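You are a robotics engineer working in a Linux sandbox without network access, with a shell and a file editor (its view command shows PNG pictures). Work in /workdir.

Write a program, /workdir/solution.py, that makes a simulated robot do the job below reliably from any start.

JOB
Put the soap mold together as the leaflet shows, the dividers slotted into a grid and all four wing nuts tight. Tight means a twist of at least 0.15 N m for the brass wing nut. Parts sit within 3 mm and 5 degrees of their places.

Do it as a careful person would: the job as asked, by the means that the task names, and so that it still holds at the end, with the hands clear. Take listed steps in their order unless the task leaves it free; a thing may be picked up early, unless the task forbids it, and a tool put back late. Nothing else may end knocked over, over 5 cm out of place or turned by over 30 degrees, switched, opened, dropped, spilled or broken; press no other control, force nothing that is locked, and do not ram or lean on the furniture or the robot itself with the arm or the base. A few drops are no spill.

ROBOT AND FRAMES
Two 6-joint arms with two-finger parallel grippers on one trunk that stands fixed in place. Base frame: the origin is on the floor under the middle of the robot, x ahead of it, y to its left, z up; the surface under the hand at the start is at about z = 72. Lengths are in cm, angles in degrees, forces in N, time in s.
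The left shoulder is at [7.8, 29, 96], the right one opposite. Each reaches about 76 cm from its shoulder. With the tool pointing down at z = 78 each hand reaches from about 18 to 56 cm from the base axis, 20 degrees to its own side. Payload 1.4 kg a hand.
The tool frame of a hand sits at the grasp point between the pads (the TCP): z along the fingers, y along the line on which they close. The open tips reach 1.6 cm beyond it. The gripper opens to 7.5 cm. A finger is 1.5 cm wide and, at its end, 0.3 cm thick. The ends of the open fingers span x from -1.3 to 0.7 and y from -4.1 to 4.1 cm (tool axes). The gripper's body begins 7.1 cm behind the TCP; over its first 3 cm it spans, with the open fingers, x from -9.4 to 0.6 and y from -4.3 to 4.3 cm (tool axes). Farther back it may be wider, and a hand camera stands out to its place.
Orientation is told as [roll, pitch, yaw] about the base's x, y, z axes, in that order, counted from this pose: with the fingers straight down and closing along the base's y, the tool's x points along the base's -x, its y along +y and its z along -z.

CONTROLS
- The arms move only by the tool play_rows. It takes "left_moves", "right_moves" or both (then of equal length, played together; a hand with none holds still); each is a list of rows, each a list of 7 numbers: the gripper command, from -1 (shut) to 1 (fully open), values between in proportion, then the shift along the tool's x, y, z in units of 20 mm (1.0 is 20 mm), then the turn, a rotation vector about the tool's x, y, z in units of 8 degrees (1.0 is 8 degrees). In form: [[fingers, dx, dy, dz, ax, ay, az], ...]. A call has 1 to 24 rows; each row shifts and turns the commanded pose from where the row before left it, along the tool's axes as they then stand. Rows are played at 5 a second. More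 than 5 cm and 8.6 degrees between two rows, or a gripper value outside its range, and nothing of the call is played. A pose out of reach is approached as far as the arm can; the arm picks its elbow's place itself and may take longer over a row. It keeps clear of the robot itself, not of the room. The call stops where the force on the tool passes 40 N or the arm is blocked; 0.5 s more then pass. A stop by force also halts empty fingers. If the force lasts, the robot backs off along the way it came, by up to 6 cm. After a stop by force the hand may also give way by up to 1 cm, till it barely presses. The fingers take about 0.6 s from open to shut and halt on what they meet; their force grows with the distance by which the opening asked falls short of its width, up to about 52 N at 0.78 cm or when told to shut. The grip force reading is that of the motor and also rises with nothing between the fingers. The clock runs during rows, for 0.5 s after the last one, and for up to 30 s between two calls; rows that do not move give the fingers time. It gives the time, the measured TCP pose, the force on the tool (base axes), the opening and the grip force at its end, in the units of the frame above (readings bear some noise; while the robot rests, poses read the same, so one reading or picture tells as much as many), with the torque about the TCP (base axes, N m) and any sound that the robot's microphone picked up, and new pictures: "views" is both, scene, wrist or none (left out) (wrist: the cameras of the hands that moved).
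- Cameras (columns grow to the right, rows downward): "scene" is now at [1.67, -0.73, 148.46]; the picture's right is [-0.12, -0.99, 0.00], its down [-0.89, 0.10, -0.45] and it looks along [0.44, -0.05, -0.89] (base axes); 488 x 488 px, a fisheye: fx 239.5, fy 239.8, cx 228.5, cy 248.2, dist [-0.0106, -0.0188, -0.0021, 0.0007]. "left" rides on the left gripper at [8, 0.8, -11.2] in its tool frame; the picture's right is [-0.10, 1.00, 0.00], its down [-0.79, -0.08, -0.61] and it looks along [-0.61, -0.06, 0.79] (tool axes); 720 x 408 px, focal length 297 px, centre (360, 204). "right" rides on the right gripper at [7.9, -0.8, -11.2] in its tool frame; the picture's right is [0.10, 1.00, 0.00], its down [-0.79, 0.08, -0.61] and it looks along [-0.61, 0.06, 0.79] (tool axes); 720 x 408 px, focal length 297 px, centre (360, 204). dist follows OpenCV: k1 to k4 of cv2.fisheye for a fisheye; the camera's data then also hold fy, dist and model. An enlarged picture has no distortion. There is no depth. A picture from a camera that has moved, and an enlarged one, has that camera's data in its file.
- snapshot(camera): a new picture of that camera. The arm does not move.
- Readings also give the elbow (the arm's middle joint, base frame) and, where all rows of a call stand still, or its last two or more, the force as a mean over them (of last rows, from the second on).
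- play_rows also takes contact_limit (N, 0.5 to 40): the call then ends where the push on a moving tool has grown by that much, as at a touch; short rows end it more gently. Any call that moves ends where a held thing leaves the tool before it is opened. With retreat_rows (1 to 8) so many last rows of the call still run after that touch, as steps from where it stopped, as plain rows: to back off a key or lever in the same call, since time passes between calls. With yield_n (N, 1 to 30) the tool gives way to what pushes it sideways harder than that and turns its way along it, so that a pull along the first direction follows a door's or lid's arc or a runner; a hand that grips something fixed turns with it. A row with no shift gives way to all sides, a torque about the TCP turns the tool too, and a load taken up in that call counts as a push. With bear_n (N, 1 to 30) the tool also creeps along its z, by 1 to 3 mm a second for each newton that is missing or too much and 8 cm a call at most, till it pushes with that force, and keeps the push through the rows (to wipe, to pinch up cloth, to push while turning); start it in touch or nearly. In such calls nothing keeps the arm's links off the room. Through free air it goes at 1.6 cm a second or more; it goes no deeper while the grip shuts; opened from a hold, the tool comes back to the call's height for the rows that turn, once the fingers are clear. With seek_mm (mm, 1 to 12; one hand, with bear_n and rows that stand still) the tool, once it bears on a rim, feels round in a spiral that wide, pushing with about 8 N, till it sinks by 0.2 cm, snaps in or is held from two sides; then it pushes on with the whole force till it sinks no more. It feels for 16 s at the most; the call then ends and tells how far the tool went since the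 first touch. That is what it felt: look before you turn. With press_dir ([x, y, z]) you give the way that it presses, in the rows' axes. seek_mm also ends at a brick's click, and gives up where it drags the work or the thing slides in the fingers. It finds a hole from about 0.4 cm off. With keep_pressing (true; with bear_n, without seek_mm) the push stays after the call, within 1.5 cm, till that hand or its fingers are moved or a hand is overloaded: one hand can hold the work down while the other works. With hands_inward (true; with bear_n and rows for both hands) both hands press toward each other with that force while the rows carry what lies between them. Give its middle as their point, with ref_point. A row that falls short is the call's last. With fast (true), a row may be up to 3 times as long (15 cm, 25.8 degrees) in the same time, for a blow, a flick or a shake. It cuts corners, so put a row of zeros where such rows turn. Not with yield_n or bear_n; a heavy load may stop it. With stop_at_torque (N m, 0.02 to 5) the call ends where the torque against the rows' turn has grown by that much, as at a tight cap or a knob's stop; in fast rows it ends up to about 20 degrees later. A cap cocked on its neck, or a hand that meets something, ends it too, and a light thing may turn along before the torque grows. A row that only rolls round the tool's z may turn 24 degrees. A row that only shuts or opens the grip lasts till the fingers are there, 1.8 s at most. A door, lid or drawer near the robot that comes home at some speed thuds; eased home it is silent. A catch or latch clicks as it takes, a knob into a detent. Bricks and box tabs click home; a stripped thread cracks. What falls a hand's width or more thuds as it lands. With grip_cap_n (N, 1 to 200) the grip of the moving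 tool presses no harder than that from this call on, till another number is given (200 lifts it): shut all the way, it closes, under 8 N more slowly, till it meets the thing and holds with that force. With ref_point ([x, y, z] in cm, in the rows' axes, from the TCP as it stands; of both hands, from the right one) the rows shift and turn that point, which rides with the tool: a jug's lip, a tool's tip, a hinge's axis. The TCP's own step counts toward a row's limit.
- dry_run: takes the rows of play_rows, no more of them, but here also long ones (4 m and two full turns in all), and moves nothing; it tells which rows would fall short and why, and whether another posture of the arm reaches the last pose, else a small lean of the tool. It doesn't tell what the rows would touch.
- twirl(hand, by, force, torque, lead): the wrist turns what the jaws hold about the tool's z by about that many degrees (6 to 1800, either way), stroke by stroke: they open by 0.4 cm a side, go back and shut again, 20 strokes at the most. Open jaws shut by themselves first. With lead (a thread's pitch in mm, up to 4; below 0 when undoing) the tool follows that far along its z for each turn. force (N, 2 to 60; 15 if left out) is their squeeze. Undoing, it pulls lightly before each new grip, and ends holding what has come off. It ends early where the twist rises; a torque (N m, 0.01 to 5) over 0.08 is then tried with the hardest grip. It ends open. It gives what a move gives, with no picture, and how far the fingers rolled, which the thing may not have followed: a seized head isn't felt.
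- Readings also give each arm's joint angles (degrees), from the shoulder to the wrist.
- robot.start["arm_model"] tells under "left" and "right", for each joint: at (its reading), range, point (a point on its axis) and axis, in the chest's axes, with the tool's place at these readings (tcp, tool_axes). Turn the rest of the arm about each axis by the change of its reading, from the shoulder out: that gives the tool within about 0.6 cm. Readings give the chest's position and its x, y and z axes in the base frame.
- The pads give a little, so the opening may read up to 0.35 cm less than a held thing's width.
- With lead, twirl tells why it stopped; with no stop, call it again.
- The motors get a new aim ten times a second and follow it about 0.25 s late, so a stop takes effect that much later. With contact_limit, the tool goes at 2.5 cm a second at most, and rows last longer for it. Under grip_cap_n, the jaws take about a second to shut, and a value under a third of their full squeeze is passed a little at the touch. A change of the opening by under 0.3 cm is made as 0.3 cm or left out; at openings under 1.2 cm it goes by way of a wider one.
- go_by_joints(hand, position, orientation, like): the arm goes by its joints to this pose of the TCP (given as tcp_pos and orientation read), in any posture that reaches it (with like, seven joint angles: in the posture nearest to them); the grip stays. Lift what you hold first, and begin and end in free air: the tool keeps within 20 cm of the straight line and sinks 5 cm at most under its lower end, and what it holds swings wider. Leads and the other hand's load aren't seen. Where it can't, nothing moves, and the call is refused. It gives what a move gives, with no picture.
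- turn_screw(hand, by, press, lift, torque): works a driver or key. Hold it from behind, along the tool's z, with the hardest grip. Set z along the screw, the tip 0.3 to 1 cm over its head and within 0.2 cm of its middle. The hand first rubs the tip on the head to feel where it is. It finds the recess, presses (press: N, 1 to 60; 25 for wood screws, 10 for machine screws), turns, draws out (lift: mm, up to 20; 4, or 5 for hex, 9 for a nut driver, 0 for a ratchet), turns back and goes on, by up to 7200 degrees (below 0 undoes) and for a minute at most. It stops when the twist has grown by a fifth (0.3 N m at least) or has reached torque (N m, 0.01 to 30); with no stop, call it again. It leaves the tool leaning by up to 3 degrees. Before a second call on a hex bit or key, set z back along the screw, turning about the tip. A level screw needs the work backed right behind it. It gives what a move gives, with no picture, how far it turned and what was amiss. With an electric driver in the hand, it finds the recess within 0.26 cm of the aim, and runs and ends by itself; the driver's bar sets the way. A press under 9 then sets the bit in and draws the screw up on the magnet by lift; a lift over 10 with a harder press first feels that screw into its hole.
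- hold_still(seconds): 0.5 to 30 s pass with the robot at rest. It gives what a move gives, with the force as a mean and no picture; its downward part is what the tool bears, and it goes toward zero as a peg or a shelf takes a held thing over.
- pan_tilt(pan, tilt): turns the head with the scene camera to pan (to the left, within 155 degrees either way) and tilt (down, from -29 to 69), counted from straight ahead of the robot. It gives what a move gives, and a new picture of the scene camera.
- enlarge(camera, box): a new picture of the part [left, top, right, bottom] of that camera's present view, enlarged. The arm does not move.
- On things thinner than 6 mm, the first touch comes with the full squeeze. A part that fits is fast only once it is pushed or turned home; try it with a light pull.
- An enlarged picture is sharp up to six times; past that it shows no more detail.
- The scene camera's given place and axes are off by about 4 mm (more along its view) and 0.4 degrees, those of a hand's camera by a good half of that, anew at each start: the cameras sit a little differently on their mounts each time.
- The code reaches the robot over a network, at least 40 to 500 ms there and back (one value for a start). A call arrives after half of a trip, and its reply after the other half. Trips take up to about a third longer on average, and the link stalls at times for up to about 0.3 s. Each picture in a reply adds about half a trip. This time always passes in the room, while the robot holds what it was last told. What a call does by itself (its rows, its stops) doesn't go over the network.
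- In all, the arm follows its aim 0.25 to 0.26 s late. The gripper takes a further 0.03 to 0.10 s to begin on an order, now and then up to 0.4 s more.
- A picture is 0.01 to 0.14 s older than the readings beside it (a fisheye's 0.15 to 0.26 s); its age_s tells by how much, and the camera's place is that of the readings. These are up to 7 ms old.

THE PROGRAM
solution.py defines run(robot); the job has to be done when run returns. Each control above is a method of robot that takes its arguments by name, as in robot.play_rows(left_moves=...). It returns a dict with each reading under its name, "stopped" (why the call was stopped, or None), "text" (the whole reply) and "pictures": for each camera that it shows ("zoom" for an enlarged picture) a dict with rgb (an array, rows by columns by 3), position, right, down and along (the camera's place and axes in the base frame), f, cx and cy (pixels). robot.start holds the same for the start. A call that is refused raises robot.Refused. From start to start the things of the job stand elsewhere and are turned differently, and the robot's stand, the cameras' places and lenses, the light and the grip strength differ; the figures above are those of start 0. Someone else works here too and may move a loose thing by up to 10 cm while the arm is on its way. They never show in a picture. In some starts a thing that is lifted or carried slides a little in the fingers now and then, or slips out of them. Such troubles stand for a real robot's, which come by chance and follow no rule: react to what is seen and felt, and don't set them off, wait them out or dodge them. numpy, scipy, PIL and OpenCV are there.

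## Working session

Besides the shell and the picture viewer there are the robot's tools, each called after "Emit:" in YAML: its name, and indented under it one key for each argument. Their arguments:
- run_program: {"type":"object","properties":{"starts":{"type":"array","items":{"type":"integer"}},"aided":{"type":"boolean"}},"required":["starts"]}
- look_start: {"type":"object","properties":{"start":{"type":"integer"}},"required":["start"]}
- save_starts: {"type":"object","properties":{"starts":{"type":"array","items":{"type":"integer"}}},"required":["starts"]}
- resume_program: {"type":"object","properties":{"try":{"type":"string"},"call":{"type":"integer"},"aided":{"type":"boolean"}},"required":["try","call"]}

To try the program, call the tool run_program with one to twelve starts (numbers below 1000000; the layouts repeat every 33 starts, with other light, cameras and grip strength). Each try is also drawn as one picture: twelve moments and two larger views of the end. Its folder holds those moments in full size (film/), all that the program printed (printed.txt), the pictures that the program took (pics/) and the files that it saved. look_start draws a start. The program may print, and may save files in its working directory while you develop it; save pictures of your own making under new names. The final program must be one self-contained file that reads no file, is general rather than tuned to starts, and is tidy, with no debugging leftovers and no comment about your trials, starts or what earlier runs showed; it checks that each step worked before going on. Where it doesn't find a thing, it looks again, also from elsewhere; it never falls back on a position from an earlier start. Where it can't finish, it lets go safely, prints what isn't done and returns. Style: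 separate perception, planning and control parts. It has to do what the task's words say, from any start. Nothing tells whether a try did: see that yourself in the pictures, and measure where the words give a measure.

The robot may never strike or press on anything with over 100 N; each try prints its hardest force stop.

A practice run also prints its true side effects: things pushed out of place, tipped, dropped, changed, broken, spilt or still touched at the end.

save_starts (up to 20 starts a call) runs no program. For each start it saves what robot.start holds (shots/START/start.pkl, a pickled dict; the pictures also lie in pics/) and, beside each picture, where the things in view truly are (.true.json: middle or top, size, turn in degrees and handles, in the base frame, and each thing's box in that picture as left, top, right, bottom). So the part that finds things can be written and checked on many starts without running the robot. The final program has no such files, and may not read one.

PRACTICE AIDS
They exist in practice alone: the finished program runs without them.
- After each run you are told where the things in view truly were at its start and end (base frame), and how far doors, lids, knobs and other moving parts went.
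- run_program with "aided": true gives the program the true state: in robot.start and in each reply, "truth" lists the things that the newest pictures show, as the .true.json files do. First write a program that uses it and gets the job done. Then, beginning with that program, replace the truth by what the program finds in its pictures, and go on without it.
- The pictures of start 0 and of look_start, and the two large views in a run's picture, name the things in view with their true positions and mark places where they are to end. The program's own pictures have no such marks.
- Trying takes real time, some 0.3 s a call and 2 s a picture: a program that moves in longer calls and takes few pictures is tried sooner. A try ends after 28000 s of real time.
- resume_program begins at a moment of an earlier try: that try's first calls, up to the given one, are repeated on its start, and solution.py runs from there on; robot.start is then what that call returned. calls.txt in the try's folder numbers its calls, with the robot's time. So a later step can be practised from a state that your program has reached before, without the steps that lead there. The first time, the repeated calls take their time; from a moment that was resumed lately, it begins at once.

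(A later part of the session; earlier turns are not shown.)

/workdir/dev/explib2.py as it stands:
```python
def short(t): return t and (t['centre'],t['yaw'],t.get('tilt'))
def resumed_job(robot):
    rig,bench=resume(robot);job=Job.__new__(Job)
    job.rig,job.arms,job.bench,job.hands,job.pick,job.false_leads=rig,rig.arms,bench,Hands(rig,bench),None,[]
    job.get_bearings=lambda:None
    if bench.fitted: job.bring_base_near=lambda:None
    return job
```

View /tmp/m.png

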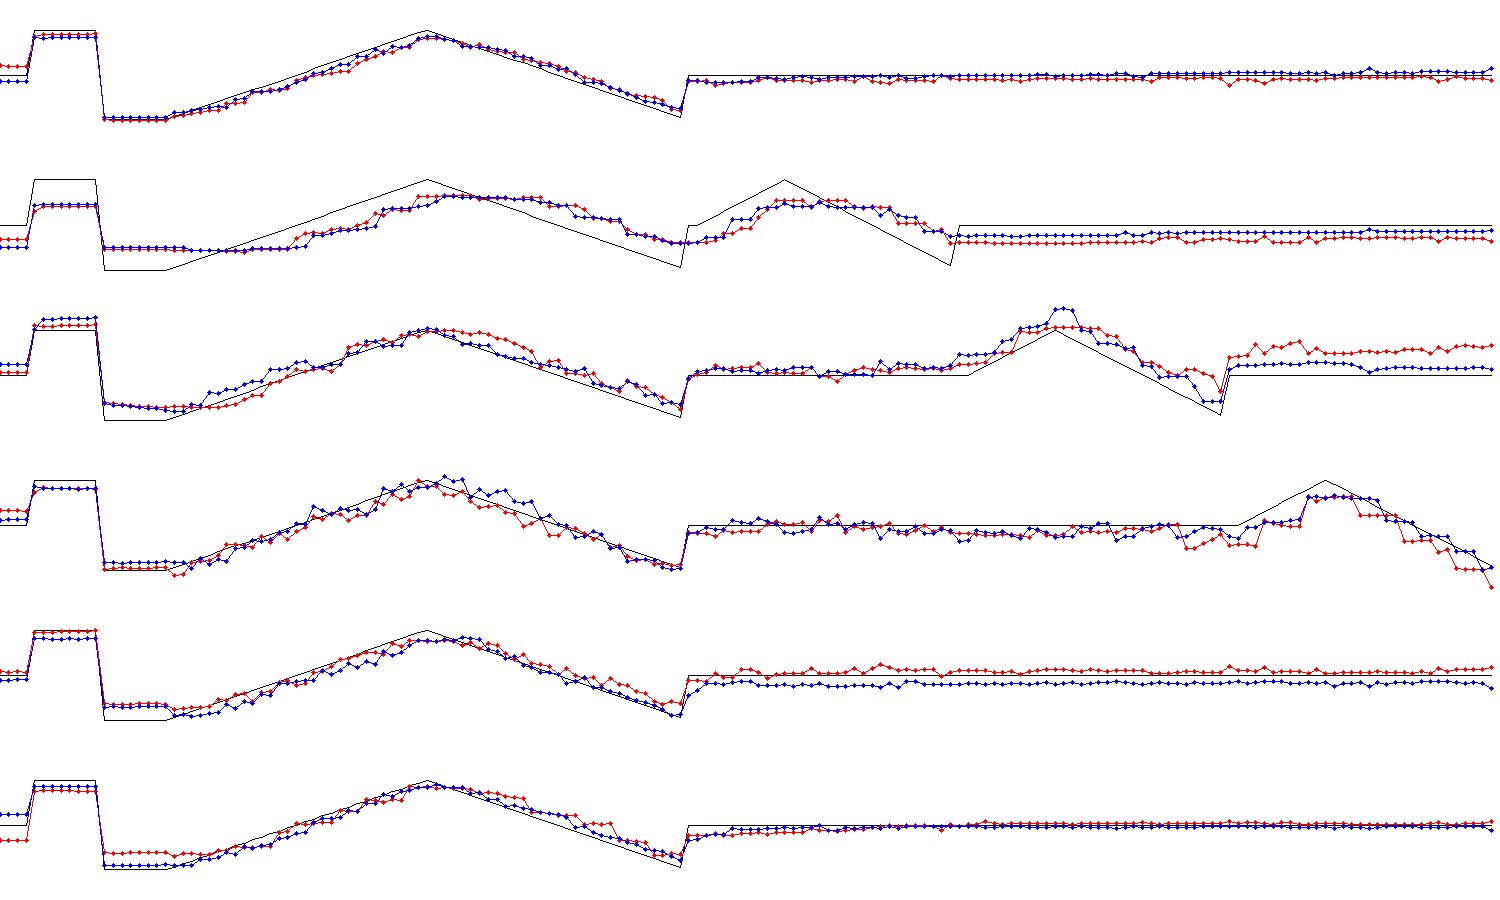

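```bash
cd /workdir; ls; wc -l dev/src/*; cat dev/mk.sh; ls runs | tail -20
```

```text
__pycache__
dev
pics
runs
shots
solution.py
start0
   118 dev/src/a_geometry.py
   205 dev/src/b_models.py
   347 dev/src/c_vision.py
   321 dev/src/c_vision2.py
   150 dev/src/d_arm.py
   560 dev/src/e_plan.py
   262 dev/src/f_control.py
    67 dev/src/g_calib.py
   527 dev/src/h_skills.py
   264 dev/src/i_job.py
  2821 total
#!/bin/sh
# usage: mk.sh eN [state.pkl ...]
cd /workdir; E=$1; shift; cat dev/src/*.py dev/rig.py > solution.py
python3 -c "
import base64,sys,pickle,zlib
print('import base64,zlib\nSTATES=pickle.loads(zlib.decompress(base64.b64decode(%r)))'%base64.b64encode(zlib.compress(pickle.dumps([pickle.load(open(f,'rb')) for f in sys.argv[1:]]))))" "$@" >> solution.py
cat dev/explib2.py dev/$E.py >> solution.py; python3 -m py_compile solution.py
031_start7
032_start7
033_start7
034_start7
035_start7
036_start1
036_start11
036_start12
036_start13
036_start14
036_start2
036_start3
036_start4
036_start5
036_start6
036_start8
036_start9
037_start12
037_start5
038_start12
```

```bash
cd /workdir/dev/src; cat a_geometry.py b_models.py d_arm.py
```

```text
"""Assembles the soap mold with two soft arms, steered by the cameras.

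Parts of this file: geometry, part models, perception, arm model, planning, control, the job.
Lengths are in cm; angles are in radians unless a name or a comment says degrees.
"""
import collections
import itertools

import cv2
import numpy as np
from scipy import ndimage
from scipy.optimize import least_squares
from scipy.spatial import ConvexHull
from scipy.spatial.transform import Rotation

# ======================================================================================
# Geometry
# ======================================================================================

X, Y, Z = np.eye(3)
DEG = np.pi / 180
TOOL_DOWN = np.diag([-1.0, 1.0, -1.0])


class Trouble(Exception):
    """A step did not work out."""


def unit(v):
    v = np.asarray(v, float)
    return v / np.maximum(np.linalg.norm(v, axis=-1, keepdims=True), 1e-12)


def length(v):
    return float(np.linalg.norm(v))


def wrap(angle):
    return (angle + np.pi) % (2 * np.pi) - np.pi


def turn(vector):
    """The rotation matrix of a rotation vector."""
    return cv2.Rodrigues(np.array(vector, float))[0]


def turn_of(rotation):
    """The rotation vector of a rotation matrix."""
    return Rotation.from_matrix(rotation).as_rotvec()


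def frame(position=(0, 0, 0), rotation=None):
    pose = np.eye(4)
    pose[:3, 3] = position
    if rotation is not None:
        pose[:3, :3] = rotation
    return pose


def flat(x, y, z, yaw=0.0):
    return frame((x, y, z), turn(Z * yaw))


def inverse(pose):
    return frame(-pose[:3, :3].T @ pose[:3, 3], pose[:3, :3].T)


def apply(pose, points):
    return np.asarray(points, float) @ pose[:3, :3].T + pose[:3, 3]


def carried(poses, points):
    """Points in the axes of many poses."""
    return points @ np.swapaxes(poses[..., :3, :3], -1, -2) + poses[..., None, :3, 3]


def yaw_of(pose):
    return float(np.arctan2(pose[1, 0], pose[0, 0]))


def shifted(pose, shift):
    return frame(pose[:3, 3] + shift, pose[:3, :3])


def twisted(pose, twist, pivot):
    """The pose after a shift twist[:3] and a turn twist[3:] about the pivot."""
    rotation = turn(twist[3:])
    return frame(pivot + rotation @ (pose[:3, 3] - pivot) + twist[:3], rotation @ pose[:3, :3])


def twist_between(start, end):
    return np.r_[end[:3, 3] - start[:3, 3], turn_of(end[:3, :3] @ start[:3, :3].T)]


def blend(start, end, share):
    return twisted(start, twist_between(start, end) * share, start[:3, 3])


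def angle_between(a, b):
    return float(np.arccos(np.clip(unit(a) @ unit(b), -1, 1)))


def tool_rotation(degrees):
    """The tool's axes for [roll, pitch, yaw] as the robot tells them."""
    return Rotation.from_euler("xyz", degrees, degrees=True).as_matrix() @ TOOL_DOWN


def tool_degrees(rotation):
    return Rotation.from_matrix(rotation @ TOOL_DOWN).as_euler("xyz", degrees=True)


def tool_axes(approach, closing):
    """The tool's axes with z along approach and y as near to closing as can be."""
    z = unit(approach)
    y = unit(closing - z * (closing @ z))
    return np.column_stack([np.cross(y, z), y, z])


# ======================================================================================
# Models of the kit and of the gripper, as unions of convex solids
# ======================================================================================

TABLE_Z = 72.0
PLATE = np.array([20.9, 28.9, 2.4])
STUD_X, STUD_Y, STUD_TOP = 8.6, 11.3, 9.65
WALL_HEIGHT, DIVIDER_HEIGHT, BAR_HEIGHT = 5.0, 4.4, 1.2
NUT_SEAT = PLATE[2] + WALL_HEIGHT + BAR_HEIGHT
HOLE_SIDE = 0.3                       # a long wall's holes lie this far behind its middle
WHITE_PLACES = (-2.467, 2.467)
GREEN_PLACES = (-6.48, -2.16, 2.16, 6.48)
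RACK_PITCH, RACK_FLOOR = 4.2, 0.8
HUB, HUB_HEIGHT, WING_SPAN = 1.5, 1.07, 3.4   # a nut's hub and wings

TABLE, PINE, OAK, RACK, DARK, GREEN, WHITE, SHEET, LINER, BRASS, STEEL, HOLE, FINGER, ROBOT, UNKNOWN = range(15)


class Solid:
    """The convex hull of some corners: its face planes and its edges.

    A decal is a thin patch that shows only its upper (1) or lower (-1) outline.
    """

    def __init__(self, corners, material, decal=0):
        corners = np.array(corners, float)
        hull = ConvexHull(corners)
        _, first, face = np.unique(hull.equations.round(4) + 0.0, axis=0, return_index=True,
                                   return_inverse=True)
        self.corners, self.material = corners[hull.vertices], material
        self.planes = hull.equations[first]
        self.edges = []
        for i, j in zip(*np.nonzero(hull.neighbors > np.arange(len(face))[:, None])):
            normals = self.planes[face[[i, hull.neighbors[i, j]]], :3]
            if normals[0] @ normals[1] < 0.9999 and not (decal and (decal * normals[:, 2]).max() < 0.5):
                self.edges.append((*corners[np.delete(hull.simplices[i], j)], *normals))


def box(x, y, z, material, decal=0):
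    return Solid(list(itertools.product(x, y, z)), material, decal)


def slab(outline, y, material):
    """An outline in x and z, drawn out along y."""
    return Solid([(x, side, z) for x, z in outline for side in y], material)


def round_solid(x, y, rings, material, decal=0, sides=12):
    """A body of revolution about an upright axis, from (height, radius) pairs."""
    angles = (np.arange(sides) + 0.5) * 2 * np.pi / sides
    grow = 2 / (1 + np.cos(np.pi / sides))
    return Solid([(x + grow * r * np.cos(a), y + grow * r * np.sin(a), z)
                  for z, r in rings for a in angles], material, decal)


def panel(x0, x1, z0, z1, cuts):
    """A rectangle with its corners cut: bottom left, bottom right, top right, top left."""
    a, b, c, d = cuts
    return [(x0, z0 + a), (x0 + a, z0), (x1 - b, z0), (x1, z0 + b),
            (x1, z1 - c), (x1 - c, z1), (x0 + d, z1), (x0, z1 - d)]


def both(half):
    return (-half, half)


class Shape:
    """Solids, with points spread along their edges for matching against pictures.

    On edges that are shorter than a length, the points count for more.
    """

    def __init__(self, solids, spacing=0.2, short=0.01):
        self.solids = solids
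        rows = []
        for solid in solids:
            for a, b, n1, n2 in solid.edges:
                stress = np.clip(short / length(b - a), 1, 4)
                count = max(1, int(round(length(b - a) / spacing * stress)))
                for i in range(count):
                    rows.append(np.r_[a + (b - a) * (i + 0.5) / count, unit(b - a), n1, n2,
                                      length(b - a) / count * stress, (i * 0.618034 + len(rows) * 1e-9) % 1])
        rows = np.array(rows)
        self.points, self.tangents = rows[:, 0:3], rows[:, 3:6]
        self.normals1, self.normals2 = rows[:, 6:9], rows[:, 9:12]
        self.spacing, self.rank = rows[:, 12], rows[:, 13]
        self.crease = (self.normals1 * self.normals2).sum(1) < 0.8
        corners = np.vstack([solid.corners for solid in solids])
        self.low, self.high = corners.min(0), corners.max(0)
        self.corners = np.array(list(itertools.product(*zip(self.low, self.high))))


def base_shape():
    top = PLATE[2]
    solids = [box(both(PLATE[0] / 2), both(PLATE[1] / 2), (0.25, top), OAK),
              box(both(6.53), both(10.03), (top, top + 0.01), LINER, decal=1)]
    for x, y in itertools.product(both(STUD_X), both(STUD_Y)):
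        solids.append(round_solid(x, y, [(top, 0.32), (STUD_TOP - 0.15, 0.32), (STUD_TOP, 0.2)], STEEL))
    return Shape(solids)


def long_wall_shape():
    h, cut, near, far = WALL_HEIGHT / 2, 0.12, STUD_Y - 0.74, STUD_Y + 0.74
    solids = [box(both(13.4), (-0.6, 1.1), both(h), PINE),
              slab(panel(-near, near, -h, h, [cut] * 4), (-1.1, -0.6), PINE),
              slab(panel(far, 13.4, -h, h, [cut, 0, 0, cut]), (-1.1, -0.6), PINE),
              slab(panel(-13.4, -far, -h, h, [0, cut, cut, 0]), (-1.1, -0.6), PINE)]
    solids += [round_solid(x, HOLE_SIDE, [(h, 0.33), (h + 0.01, 0.33)], HOLE, decal=1)
               for x in both(STUD_Y)]
    return Shape(solids)


def short_wall_shape():
    h, cut, lead = WALL_HEIGHT / 2, 0.3, 0.1
    near, far = WHITE_PLACES[1] - 0.25, WHITE_PLACES[1] + 0.25
    return Shape([slab(panel(-7.65, 7.65, -h, h, [cut] * 4), (-0.18, 0.7), PINE),
                  slab(panel(-near, near, -h, h, [lead] * 4), (-0.7, -0.18), PINE),
                  slab(panel(far, 7.65, -h, h, [lead, cut, cut, lead]), (-0.7, -0.18), PINE),
                  slab(panel(-7.65, -far, -h, h, [cut, lead, lead, cut]), (-0.7, -0.18), PINE)])


def divider_shape(half, slots, up, material):
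    """A divider whose slots open upward (up = 1) or downward (up = -1)."""
    h, cut, lead = DIVIDER_HEIGHT / 2, 0.25, 0.2
    stops = [-half] + [x + side for x in slots for side in both(0.24)] + [half]
    outlines = [panel(-half, half, -h, -0.05, [cut, cut, 0, 0])]
    outlines += [panel(a, b, -0.05, h, [0, 0, cut if b == half else lead, cut if a == -half else lead])
                 for a, b in zip(stops[::2], stops[1::2])]
    return Shape([slab([(x, up * z) for x, z in outline], both(0.2), material) for outline in outlines], short=1.6)


def bar_shape():
    h = BAR_HEIGHT / 2
    return Shape([box(both(9.9), both(1.0), both(h), DARK)]
                 + [round_solid(x, 0, [(h, 0.33), (h + 0.01, 0.33)], HOLE, decal=1)
                    for x in both(STUD_X)])


def nut_shape():
    """The origin is the middle of the hub's underside; the wings spread along x and rise along z."""
    wing = [(0.7, 0.3), (1.5, 0.7), (WING_SPAN / 2, 1.53), (1.33, 1.9), (0.62, 1.03)]
    return Shape([round_solid(0, 0, [(0, HUB / 2), (0.95, HUB / 2), (HUB_HEIGHT, 0.63)], BRASS, sides=16),
                  round_solid(0, 0, [(HUB_HEIGHT, 0.33), (HUB_HEIGHT + 0.01, 0.33)], UNKNOWN, decal=1),
                  round_solid(0, 0, [(-0.01, 0.39), (0, 0.39)], UNKNOWN, decal=-1)]
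                 + [slab([(side * x, z) for x, z in wing], both(0.15), BRASS) for side in both(1)],
                 spacing=0.1)


def rack_shape(half_x, half_y, rail_x):
    """A divider holder; its dividers run along x."""
    return Shape([box(both(half_x), both(half_y), (0, RACK_FLOOR), RACK)]
                 + [box((x - 0.6, x + 0.6), both(half_y), (RACK_FLOOR, 2.0), RACK) for x in both(rail_x)])


SHAPES = {
    "base": base_shape(),
    "long wall": long_wall_shape(),
    "short wall": short_wall_shape(),
    "white divider": divider_shape(10.9, GREEN_PLACES, 1, WHITE),
    "green divider": divider_shape(7.1, WHITE_PLACES, -1, GREEN),
    "bar": bar_shape(),
    "nut": nut_shape(),
    "white rack": rack_shape(9.0, 4.2, 7.9),
    "green rack": rack_shape(5.2, 8.4, 4.1),
    "leaflet": Shape([slab([(0, 0), (0, 0.4), (14.0, 26.5), (14.5, 26.3)], both(21.0), SHEET)], spacing=0.5),
}


FINGER_TIP = np.array([0.1, 0.0, 1.55])
FINGER_SECTIONS = [(1.55, -0.52, 0.24), (-1.14, -2.52, 0.72), (-3.9, -4.24, 1.87), (-6.3, -9.0, 2.6)]


def finger_shape(side, material, sections):
    """A finger in tool axes, with its pad at y = 0, from sections of (z, least x, thickness)."""
    return Shape([Solid([(x, side * y, z) for z, back, thick in pair for x in (back, 0.7) for y in (0, thick)],
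                        material) for pair in zip(sections, sections[1:])])


FINGERS = {side: finger_shape(side, ROBOT, FINGER_SECTIONS) for side in both(1)}
PALM = Shape([box((-9.4, 0.7), both(4.3), (-10.1, -6.3), ROBOT),
              round_solid(-4.4, 0, [(-19.5, 3.2), (-10.1, 3.2)], ROBOT)], spacing=1.0)
CAMERA_STICK = Shape([box((6.3, 9.6), both(2.2), (-13.5, -9.9), ROBOT),
                      box((0.0, 7.0), both(1.5), (-14.0, -11.0), ROBOT)], spacing=1.0)
ARM_LINKS = [Shape([round_solid(0, 0, [(-4.5, radius), (span + 4.5, radius)], ROBOT, sides=8)], spacing=5.0)
             for span, radius in ((26.4, 5.0), (25.2, 6.0), (7.4, 4.8))]


class Body:
    """A thing in the room with its believed pose."""

    def __init__(self, kind, pose, shape=None):
        self.kind, self.pose = kind, pose
        self.shape = shape or SHAPES[kind]
        self.setbacks = []                # the arms and grasps with which handling it has failed

    @property
    def position(self):
        return self.pose[:3, 3]


def gripper_bodies(tool, width):
    return [Body("robot", tool @ frame((0, side * width / 2, 0)), FINGERS[side]) for side in both(1)] \
        + [Body("robot", tool, PALM)]


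# ======================================================================================
# The arm's kinematics
# ======================================================================================

HANDS = {"left": 1, "right": -1}
SHOULDER = np.array([6.0, 30.0, 96.0])
SHOULDER_LINK, UPPER_ARM, FOREARM = X * 2.0, Z * 26.4, np.array([24.5, 0, 6.0])
WRIST_LINK, HAND_LINK = Z * -7.4, np.array([-4.4, 0, -16.63])
LINKS = (SHOULDER_LINK, UPPER_ARM, FOREARM, WRIST_LINK, 0 * Z, HAND_LINK)
JOINT_AXES = (Z, Y, Y, Y, X, Z)
JOINT_LOW = np.array([-140, -88, -88, -178, -88, -118]) * DEG
JOINT_HIGH = np.array([140, 118, 85, -2, 88, 118]) * DEG
STIFFNESS = np.array([8000, 8000, 8000, 2500, 1000, 1000])      # of the joints, in N cm per radian
TRUNK = (17.2, 45.0, 87.0)                                      # the hands must stay beyond one of these
WRIST_BAR = (14.5, 45.0, 86.0)                                  # a box that the wrists must keep away from
HAND_OUTLINE = np.array([(x, y * side, z) for side in both(1) for x, y, z in [
    (0, 4.1, 1.6), (0.2, 6.0, -3.5), (-9.9, 5.4, -4.7), (-8.8, 4.8, -10.3), (9.1, 1.3, -11.0), (9.6, 1.5, -13.0)]])


def joints_from_reading(degrees, side):
    """Joint angles as used here: the same senses for both arms, all zero with the tool down."""
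    a = np.array(degrees, float)
    return np.array([-side * a[0], a[1], a[3] - 90, a[4] - 90, side * (a[5] - 90), side * a[6]]) * DEG


def joints_as_reading(joints, side):
    q = joints / DEG
    return [-side * q[0], q[1], 0.0, q[2] + 90, q[3] + 90, side * q[4] + 90, side * q[5]]


class Chain:
    """An arm at some joint angles: each joint's place and axis, and the tool's pose."""

    def __init__(self, joints, side):
        place, rotation = SHOULDER * (1, side, 1), np.eye(3)
        self.places, self.axes = np.zeros((6, 3)), np.zeros((6, 3))
        for i, (angle, axis, link) in enumerate(zip(joints, JOINT_AXES, LINKS)):
            self.places[i], self.axes[i] = place, rotation @ axis
            rotation = rotation @ turn(axis * angle)
            place = place + rotation @ link
        self.tool = frame(place, rotation @ TOOL_DOWN)

    def give(self, direction):
        """How far the tool gives way along a direction, in cm for each newton."""
        return float(((direction @ self.rates()[:3]) ** 2 / STIFFNESS).sum())

    def bend(self, force):
        """By how much the joints are to be led beyond where they stand, for the tool to push with a force."""
        return force @ self.rates()[:3] / STIFFNESS

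    def rates(self, point=None):
        """The twist at a point (the TCP if none is given) for each joint's turn, as columns."""
        point = self.tool[:3, 3] if point is None else point
        return np.hstack([np.cross(self.axes, point - self.places), self.axes]).T


def solve_joints(tools, side):
    """The elbow-up joint angles for one tool pose or many; NaN where the arm is too short."""
    rotation = tools[..., :3, :3] @ TOOL_DOWN
    wrist = tools[..., :3, 3] - rotation @ HAND_LINK - SHOULDER * (1, side, 1)
    heading = np.arctan2(wrist[..., 1], wrist[..., 0])
    c, s = np.cos(heading)[..., None], np.sin(heading)[..., None]
    ahead = c * rotation[..., 0, :] + s * rotation[..., 1, :]
    aside = c * rotation[..., 1, :] - s * rotation[..., 0, :]
    pitch = np.arctan2(ahead[..., 2], rotation[..., 2, 2])
    out = np.hypot(wrist[..., 0], wrist[..., 1]) - WRIST_LINK[2] * np.sin(pitch) - SHOULDER_LINK[0]
    up = wrist[..., 2] - WRIST_LINK[2] * np.cos(pitch)
    upper, fore, span = UPPER_ARM[2], length(FOREARM), np.hypot(out, up)
    with np.errstate(invalid="ignore"):
        shoulder = np.arctan2(out, up) - np.arccos((upper ** 2 + span ** 2 - fore ** 2) / (2 * upper * span))
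        elbow = np.arccos((span ** 2 - upper ** 2 - fore ** 2) / (2 * upper * fore)) \
            - np.arctan2(FOREARM[0], FOREARM[2])
    return np.stack([heading, shoulder, elbow, pitch - shoulder - elbow,
                     -np.arcsin(np.clip(aside[..., 2], -1, 1)), np.arctan2(aside[..., 0], aside[..., 1])], -1)


def read_tools(joints, side):
    """The tool's poses as the robot reads them, for many sets of joint angles."""
    poses = np.tile(frame(SHOULDER * (1, side, 1)), (len(joints), 1, 1))
    for angles, axis, link in zip(joints.T, JOINT_AXES, LINKS):
        poses[:, :3, :3] = poses[:, :3, :3] @ Rotation.from_rotvec(np.outer(angles, axis)).as_matrix()
        poses[:, :3, 3] += poses[:, :3, :3] @ link
    return poses @ frame(rotation=TOOL_DOWN)


def body_margin(joints, side):
    """How far the hand stays from where the robot keeps it off its trunk and off its own shoulder."""
    tools = read_tools(joints, side)
    x, y, z = np.moveaxis(carried(tools, HAND_OUTLINE), 2, 0)
    trunk = np.max([x - TRUNK[0], np.abs(y) - TRUNK[1], z - TRUNK[2]], 0)
    shoulder = np.hypot(x - SHOULDER[0], y - side * SHOULDER[1]) - 7.5
    roll = carried(tools, np.array([HAND_LINK * (1, 0, 1)]))[:, 0]
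    heading, pitch = joints[:, 0], joints[:, 1:4].sum(1)
    up = np.column_stack([np.cos(heading) * np.sin(pitch), np.sin(heading) * np.sin(pitch), np.cos(pitch)])
    wrist = [np.linalg.norm(np.clip(np.abs(place) - WRIST_BAR, 0, None), axis=1) - radius
             for place, radius in ((roll, 6.0), (roll - WRIST_LINK[2] * up, 7.0))]
    return np.min([trunk.min(1), shoulder.min(1), *wrist], 0)


def joint_margin(joints):
    """How far the joints are from their nearest limit; negative if out of reach."""
    margins = np.minimum(joints - JOINT_LOW, JOINT_HIGH - joints)
    margins[..., 2] = np.minimum(margins[..., 2], joints[..., 2] + 62 * DEG)
    return np.nan_to_num(margins, nan=-1.0).min(-1)


def read_joints(reply, hand):
    """The joint angles that agree best with all of a reply's rounded readings."""
    side = HANDS[hand]
    coarse = joints_from_reading(reply[hand + "_joint angles"], side)
    chain = Chain(coarse, side)
    tool = frame(reply[hand + "_tcp_pos"], tool_rotation(reply[hand + "_orientation"]))
    weights = np.r_[[1 / 0.012] * 3, [1 / (0.1 * DEG)] * 3]
    rates = np.vstack([chain.rates() * weights[:, None], np.eye(6) / (0.1 * DEG),
                       chain.rates(chain.places[2])[:3] * (np.arange(6) < 2) / 0.012])
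    misses = np.r_[twist_between(chain.tool, tool) * weights, np.zeros(6),
                   (reply[hand + "_elbow"] - chain.places[2]) / 0.012]
    return coarse + np.linalg.lstsq(rates, misses, rcond=None)[0]


class ArmModel:
    """Where the tool truly is at given joint angles.

    The errors are the joints' offsets, a twist of the shoulder and a twist of the hand.
    """

    SPREAD = np.r_[np.array([1, 1.2, 1.5, 3, 3, 4]) * DEG, [1.5] * 3, [0.8 * DEG] * 3, [0.4] * 3, [0.4 * DEG] * 3]
    NOISE = np.r_[[0.08] * 3, [0.2 * DEG] * 3]

    def __init__(self, side, errors=np.zeros(18)):
        self.side, self.offsets = side, errors[:6]
        self.shoulder = twisted(np.eye(4), errors[6:12], SHOULDER * (1, side, 1))
        self.hand = twisted(np.eye(4), errors[12:], np.zeros(3))

    def tool(self, joints):
        return self.shoulder @ Chain(joints + self.offsets, self.side).tool @ self.hand

    def joints_for(self, tools):
        return solve_joints(inverse(self.shoulder) @ tools @ inverse(self.hand), self.side) - self.offsets

    @classmethod
    def learnt(cls, side, sightings):
        """The model that fits pairs of joint angles and true tool poses."""
        def misses(sigmas):
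            model = cls(side, sigmas * cls.SPREAD)
            raw = np.concatenate([twist_between(model.tool(q), tool) / cls.NOISE for q, tool in sightings])
            return np.r_[3 * np.sign(raw) * np.sqrt(2 * np.hypot(1, raw / 3) - 2), sigmas]
        return cls(side, least_squares(misses, np.zeros(18), diff_step=1e-4).x * cls.SPREAD)
```

```bash
cd /workdir/dev/src; cat f_control.py g_calib.py
```

```text
# ======================================================================================
# Control: moving the soft arms and looking through their cameras
# ======================================================================================

LAG = np.array([0.27, 0.3, 0.38, 0.27, 0.33, 0.32]) * DEG   # how far friction holds a joint behind its command
SHOULDER_LAG = 0.011 * DEG                                  # how that grows at the shoulder with each cm of reach
SCATTER = 0.12 * DEG                                        # how unevenly a joint comes to rest
BACKLASH = 0.08 * DEG
ROWS_PER_CALL = 24
OUT_OF_REACH = "a pose was out of reach"
JOINT_CHOICES = [np.array(choice) for choice in itertools.product((False, True), repeat=6)]


class Arm:
    """What is known of one arm: its readings, its command and what it holds."""

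    def __init__(self, hand, reply):
        self.hand, self.side = hand, HANDS[hand]
        self.model = ArmModel(self.side)
        self.joints = read_joints(reply, hand)
        self.command = self.joints.copy()
        self.drive = np.zeros(6)          # the way in which each joint was last driven, from -1 to 1
        self.slack = np.zeros(6)          # the side of its backlash on which each joint stands
        self.trim = np.eye(4)             # what the last look added to the model's tool pose
        self.picture, self.tint = reply["pictures"][hand], np.zeros(3)
        self.mount = inverse(Chain(self.joints, self.side).tool) @ told_pose(self.picture)
        self.width = self.opening = reply[hand + "_grip_width"]
        self.load = self.hold = None      # the held body, and its pose in the tool's axes

    @property
    def true_joints(self):
        return self.joints - BACKLASH * self.slack

    @property
    def tool(self):
        return self.trim @ self.model.tool(self.true_joints)

    @property
    def stretched(self):
        """An arm that is nearly straight goes on swaying for a while after a move."""
        return self.joints[2] < -42 * DEG

    @property
    def lag(self):
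        reach = length((Chain(self.joints, self.side).tool[:3, 3] - SHOULDER * (1, self.side, 1))[:2])
        return LAG + SHOULDER_LAG * reach * (np.arange(6) == 1)

    def joints_for(self, tools):
        return self.model.joints_for(inverse(self.trim) @ tools)

    def read(self, reply):
        joints = read_joints(reply, self.hand)
        self.slack = np.clip(self.slack + (joints - self.joints) / (2 * BACKLASH), -1, 1)
        self.joints, self.width = joints, reply[self.hand + "_grip_width"]
        if self.load:
            self.load.pose = self.tool @ self.hold

    def press_depth(self, newtons):
        """How far below what it touches the tool is to be led, to press with about that force."""
        return float(np.clip(newtons * Chain(self.joints, self.side).give(Z), 0.15, 1.2))

    def links(self):
        """The arm as it stands, for telling what it hides from the head camera."""
        places = apply(self.model.shoulder, Chain(self.joints + self.model.offsets, self.side).places)
        links = [Body("robot", frame(a, tool_axes(b - a, Y + 0.01 * X)), shape)
                 for a, b, shape in zip(places[1:], places[2:], ARM_LINKS)]
        return links + [Body("robot", self.tool, CAMERA_STICK)]

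    def row_to(self, command):
        step = inverse(Chain(self.command, self.side).tool) @ Chain(command, self.side).tool
        self.command = command
        fingers = np.clip(2 * self.opening / FULL_OPENING - 1, -1, 1)
        return [float(v) for v in (fingers, *step[:3, 3] / 2, *turn_of(step[:3, :3]) / (8 * DEG))]

    def commands_along(self, path):
        """Commands that lead the joints along a path, ahead of them by their friction."""
        commands, before, lag = [], self.joints, self.lag
        for joints in path:
            self.drive = np.clip(self.drive + (joints - before) / SCATTER, -1, 1)
            commands.append(joints + self.drive * lag)
            before = joints
        return commands

    def learn_command(self, moved):
        """After a move in free air the readings show where the command stands."""
        miss = self.joints + self.drive * self.lag - self.command
        self.command = self.command + miss * moved * np.where(np.abs(miss) > 4 * SCATTER, 0.85, 0.35)

    def best_step(self, goal, point, weights):
        """The joint turns that bring the tool nearest to a goal; a joint that turns also adds its scatter."""
        tool = self.tool
        miss = twist_between(tool, goal)
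        miss[:3] = apply(goal @ inverse(tool), point) - point
        miss = weights @ miss
        rates = weights @ Chain(self.true_joints + self.model.offsets, self.side).rates(
            apply(inverse(self.trim @ self.model.shoulder), point))
        best, least = None, np.inf
        for choice in JOINT_CHOICES:
            step = np.zeros(6)
            step[choice] = np.linalg.lstsq(rates[:, choice], miss, rcond=None)[0]
            cost = ((rates @ step - miss) ** 2).sum() + ((rates[:, choice] * SCATTER) ** 2).sum()
            if cost < least:
                best, least = step, cost
        return best, length(miss)


def spaced(side, waypoints, pace, degrees=7.5):
    """Joint angles through waypoints, a row apart at a pace in cm per row, easing in and out."""
    waypoints = np.array(waypoints)
    if np.isnan(waypoints).any():
        raise Trouble("a path leaves the arm's reach")
    dense = [waypoints[0]]
    for a, b in zip(waypoints, waypoints[1:]):
        dense += list(np.linspace(a, b, int(np.abs(b - a).max() / (4 * DEG)) + 2)[1:])
    tools = [Chain(joints, side).tool for joints in dense]
    steps = [twist_between(a, b) for a, b in zip(tools, tools[1:])]
    times = np.cumsum([0] + [max(length(s[:3]) / pace, length(s[3:]) / (degrees * DEG), 1e-6) for s in steps])
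    count = int(np.ceil(times[-1])) + (times[-1] > 3)
    speeds = np.ones(max(count, 1))
    if times[-1] > 3:
        speeds[[0, -1]] = 0.5
    moments = np.cumsum(speeds) / speeds.sum() * times[-1]
    return list(np.column_stack([np.interp(moments, times, column) for column in np.array(dense).T]))


class Rig:
    """The robot: two arms and the head camera."""

    HEAD_TILT = 58
    OVERVIEW = ([68, 175, 218, 325], [158, 175, 308, 325], [250, 175, 400, 325])

    def __init__(self, robot):
        self.robot, self.reply = robot, robot.start
        self.arms = [Arm(hand, robot.start) for hand in HANDS]
        self.head_error, self.tint, self.stop, self.pan = np.eye(4), np.zeros(3), None, 0
        self.fisheye = robot.start["pictures"]["scene"]

    def _read(self, reply):
        self.reply = reply
        for arm in self.arms:
            arm.read(reply)
        return reply

    def send(self, commands, **options):
        """Plays joint commands for one arm or both; tells whether they ran without a stop."""
        rows = {arm: [] for arm in commands}
        for i in range(max(len(path) for path in commands.values())):
            goals = {arm: path[min(i, len(path) - 1)] for arm, path in commands.items()}
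            steps = [twist_between(Chain(arm.command, arm.side).tool, Chain(goal, arm.side).tool)
                     for arm, goal in goals.items()]
            pieces = int(max(max(length(s[:3]) / 4.6, length(s[3:]) / (8.2 * DEG)) for s in steps)) + 1
            for arm, goal in goals.items():
                rows[arm] += [arm.row_to(joints) for joints in np.linspace(arm.command, goal, pieces + 1)[1:]]
        count = len(next(iter(rows.values())))
        for first in range(0, count, ROWS_PER_CALL):
            moves = {arm.hand + "_moves": rows[arm][first:first + ROWS_PER_CALL] for arm in commands}
            last = first + ROWS_PER_CALL >= count
            given = {key: value for key, value in options.items() if last or key != "views"}
            reply = self._read(self.robot.play_rows(**moves, **given))
            self.stop = reply["stopped"] or (OUT_OF_REACH if "out of reach" in reply["text"] else None)
            if self.stop:
                for arm in commands:
                    arm.command, arm.drive = arm.joints.copy(), np.zeros(6)
                return False
        return True

    def follow(self, paths, free=True, **options):
        """Leads arms along paths of joint angles; free says that they touch nothing."""
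        before = {arm: arm.joints for arm in paths}
        done = self.send({arm: arm.commands_along(path) for arm, path in paths.items()}, **options)
        if done and free:
            for arm in paths:
                arm.learn_command(np.abs(arm.joints - before[arm]) > 3 * SCATTER)
        return done

    def line_path(self, arm, goals, pace):
        """Joint angles along straight lines from where the tool is through some poses."""
        poses = [arm.tool]
        for goal in goals:
            start, twist = poses[-1], twist_between(poses[-1], goal)
            count = int(max(length(twist[:3]) / 1.5, length(twist[3:]) / (6 * DEG))) + 1
            poses += [blend(start, goal, (i + 1) / count) for i in range(count)]
        return spaced(arm.side, [arm.joints, *arm.joints_for(np.array(poses[1:]))], pace)

    def line(self, arm, *goals, pace=1.5, free=True, **options):
        return self.follow({arm: self.line_path(arm, goals, pace)}, free, **options)

    def nudge(self, arm, goal, point, tolerances, free=True):
        """Turns single joints to bring a point, given in the tool's axes, toward its place at a goal.

        The tolerances are for shifts along and turns about three axes: along the pads, across them, and up.
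        Tells False if there is nothing to gain.
        """
        across = unit(goal[:3, 1] * (1, 1, 0))
        weights = np.kron(np.eye(2), [np.cross(across, Z), across, Z]) / np.array(tolerances)[:, None]
        step, miss = arm.best_step(goal, apply(arm.tool, point), weights)
        if miss < 1.2 or not step.any():
            return False
        before, moved = arm.joints, step != 0
        arm.drive = np.where(moved, np.sign(step), 0.5 * arm.drive)
        backlash = moved * BACKLASH * (arm.drive - arm.slack)
        done = self.send({arm: [before + step + backlash + arm.drive * arm.lag]})
        if done and free:
            arm.learn_command(moved * np.where(np.abs(arm.joints - before) > SCATTER, 1, 0.7))
        return done

    def settle(self, arm, goal, point, tolerances, tries):
        for _ in range(tries):
            if not self.nudge(arm, goal, point, tolerances):
                break

    def press(self, arm, newtons):
        """Bears straight down from where the arm stands."""
        bend = Chain(arm.joints, arm.side).bend(-Z * newtons)
        arm.drive = np.sign(bend) * (np.abs(bend) > 0.7 * arm.lag)
        return self.send({arm: [arm.joints + share * bend + arm.drive * arm.lag for share in (0.5, 1)]})

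    def pause(self, seconds):
        self._read(self.robot.hold_still(seconds=seconds))

    def set_opening(self, arms, opening, **options):
        """Opens the fingers to a width, or shuts them."""
        for arm in arms:
            arm.opening = opening
        self.send({arm: [arm.command] for arm in arms}, **options)

    # ---- cameras ----

    def hand_view(self, arm, picture=None):
        picture = picture or self.robot.snapshot(camera=arm.hand)["pictures"][arm.hand]
        return View(picture, arm.tool @ arm.mount, gripper_bodies(arm.tool, arm.width), tint=arm.tint)

    def close_view(self, arm, point, span):
        """An enlarged picture of a hand's camera that shows a span in cm round a point."""
        whole = View(arm.picture, arm.tool @ arm.mount)
        pixel, depth = whole.project(point)
        half = np.clip(span * whole.f / depth / whole.size[1], 1 / 6, 0.9) * whole.size / 2
        middle = np.clip(pixel, half, whole.size - half)
        box = [int(v) for v in (*(middle - half), *(middle + half))]
        return self.hand_view(arm, self.robot.enlarge(camera=arm.hand, box=box)["pictures"]["zoom"])

    def aim_head(self, pan):
        self.pan = pan
        self.fisheye = self._read(self.robot.pan_tilt(pan=pan, tilt=self.HEAD_TILT))["pictures"]["scene"]

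    def head_view(self, box):
        picture = self.robot.enlarge(camera="scene", box=[int(v) for v in box])["pictures"]["zoom"]
        return View(picture, self.head_error @ told_pose(picture),
                    [body for arm in self.arms for body in gripper_bodies(arm.tool, arm.width)],
                    [body for arm in self.arms for body in arm.links()], self.tint)

    def head_view_of(self, point, span):
        """An enlarged picture of the head camera that shows a span in cm round a point."""
        local = apply(inverse(self.head_error @ told_pose(self.fisheye)), point)
        middle = unit(local[:2]) * angle_between(local, Z) * self.fisheye["f"] + (self.fisheye["cx"], self.fisheye["cy"])
        half = max(span / 2 / length(local) * self.fisheye["f"], 41)
        return self.head_view([*(middle - half), *(middle + half)])

    def overview(self):
        return [self.head_view(box) for box in self.OVERVIEW]


# ======================================================================================
# Calibration: what the cameras tell about the arms
# ======================================================================================

# Postures of the left arm, as joint angles in degrees.
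PARKED = (71, 9, 7, -16, 0, -11)
TOUR = [(7, 19, 11, -30, 0, 78), (-4, 15, 24, -67, 0, 60), (12, 12, 24, -36, 0, 0), (10, 50, -38, -18, -31, -43),
        (-14, 48, -33, -10, 0, 0), (-14, 22, 2, -24, 0, -90), (-8, 12, 20, -45, 22, -70), (-28, 16, 14, -30, 0, 9)]
LOOKOUTS = [(12, 12, 24, -36, 0, 0), (40, 25, 0, -25, 0, 0), (-14, 48, -33, -10, 0, 0), (20, 48, -33, -25, 0, 0),
            (-28, 16, 14, -30, 0, 9), (-50, 5, 25, -30, 0, -40)]


def posture(degrees, side):
    return np.multiply(degrees, (side, 1, 1, 1, side, side)) * DEG


def calibrate_mount(arm, views):
    """Finds the camera's place on the hand from the fingers, which alone stay sharp in the mean picture."""
    sideways = frame((0, 0, 300), turn(Y * np.pi / 2))
    mean = dict(views[0].picture, rgb=np.mean([view.rgb for view in views], 0))
    view = View(mean, sideways @ arm.mount)
    fingers = [Body("finger", sideways @ frame((0, side * arm.width / 2, 0)),
                    finger_shape(side, FINGER, FINGER_SECTIONS[:3])) for side in both(1)]
    match = fit([view], fingers, [Freedom([view], view.eye, spread_of(0.3, 0.2))], searches=2, gap=3.0)
    arm.mount = inverse(sideways) @ view.pose
    return match.quality()


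def calibrate(rig, things, head_views):
    """Shows the table to both hand cameras in several postures and fits cameras, things and arm models."""
    sights = {arm: [] for arm in rig.arms}
    for place in TOUR:
        paths = {arm: spaced(arm.side, [arm.joints, posture(place, arm.side)], 3.5)
                 for arm in rig.arms}
        rig.follow({arm: path + path[-1:] for arm, path in paths.items()}, views="wrist")
        for arm in rig.arms:
            sights[arm].append((arm.true_joints, rig.hand_view(arm, rig.reply["pictures"][arm.hand])))
    targets = [body for body in things if body.kind not in ROUGH_KINDS]
    for arm in rig.arms:
        calibrate_mount(arm, [view for _, view in sights[arm]])
        good = []
        for joints, view in sights[arm]:
            model = ArmModel.learnt(arm.side, [(q, v.pose @ inverse(arm.mount)) for q, v in good]) \
                if good else arm.model
            tool = model.tool(joints)
            view = View(view.picture, tool @ arm.mount, gripper_bodies(tool, arm.width))
            spread = spread_of(0.5, 1.5) if len(good) > 1 else spread_of(0.8, (2.5, 2.5, 4))
            match = fit([view], targets, [Freedom([view], tool[:3, 3], spread)], things, searches=3, gap=8.0)
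            if match.quality() > 0.3 and match.support() > 50:
                good.append((joints, view))
        if len(good) < 4:
            raise Trouble(f"the {arm.hand} camera does not make out the kit")
        sights[arm] = good
    hand_views = [view for arm in rig.arms for _, view in sights[arm]]
    for _ in range(2):
        freedoms = [Freedom(head_views, head_views[0].eye, spread_of(0.5, 0.5))] \
            + [Freedom([view], view.eye, spread_of(0.5, 1.0)) for view in hand_views] \
            + [sliding(group, 0.5, 5 if group[0].kind == "nut" else 1) for group in rigid_groups(things)]
        fit(head_views + hand_views, targets, freedoms, things, searches=0, gap=8.0)
    rig.head_error = head_views[0].pose @ inverse(head_views[0].told)
    rig.tint = rig.tint + tint_of(head_views, things)
    for arm in rig.arms:
        arm.tint = tint_of([view for _, view in sights[arm]], things)
        arm.model = ArmModel.learnt(arm.side, [(q, view.pose @ inverse(arm.mount)) for q, view in sights[arm]])
    return hand_views
```

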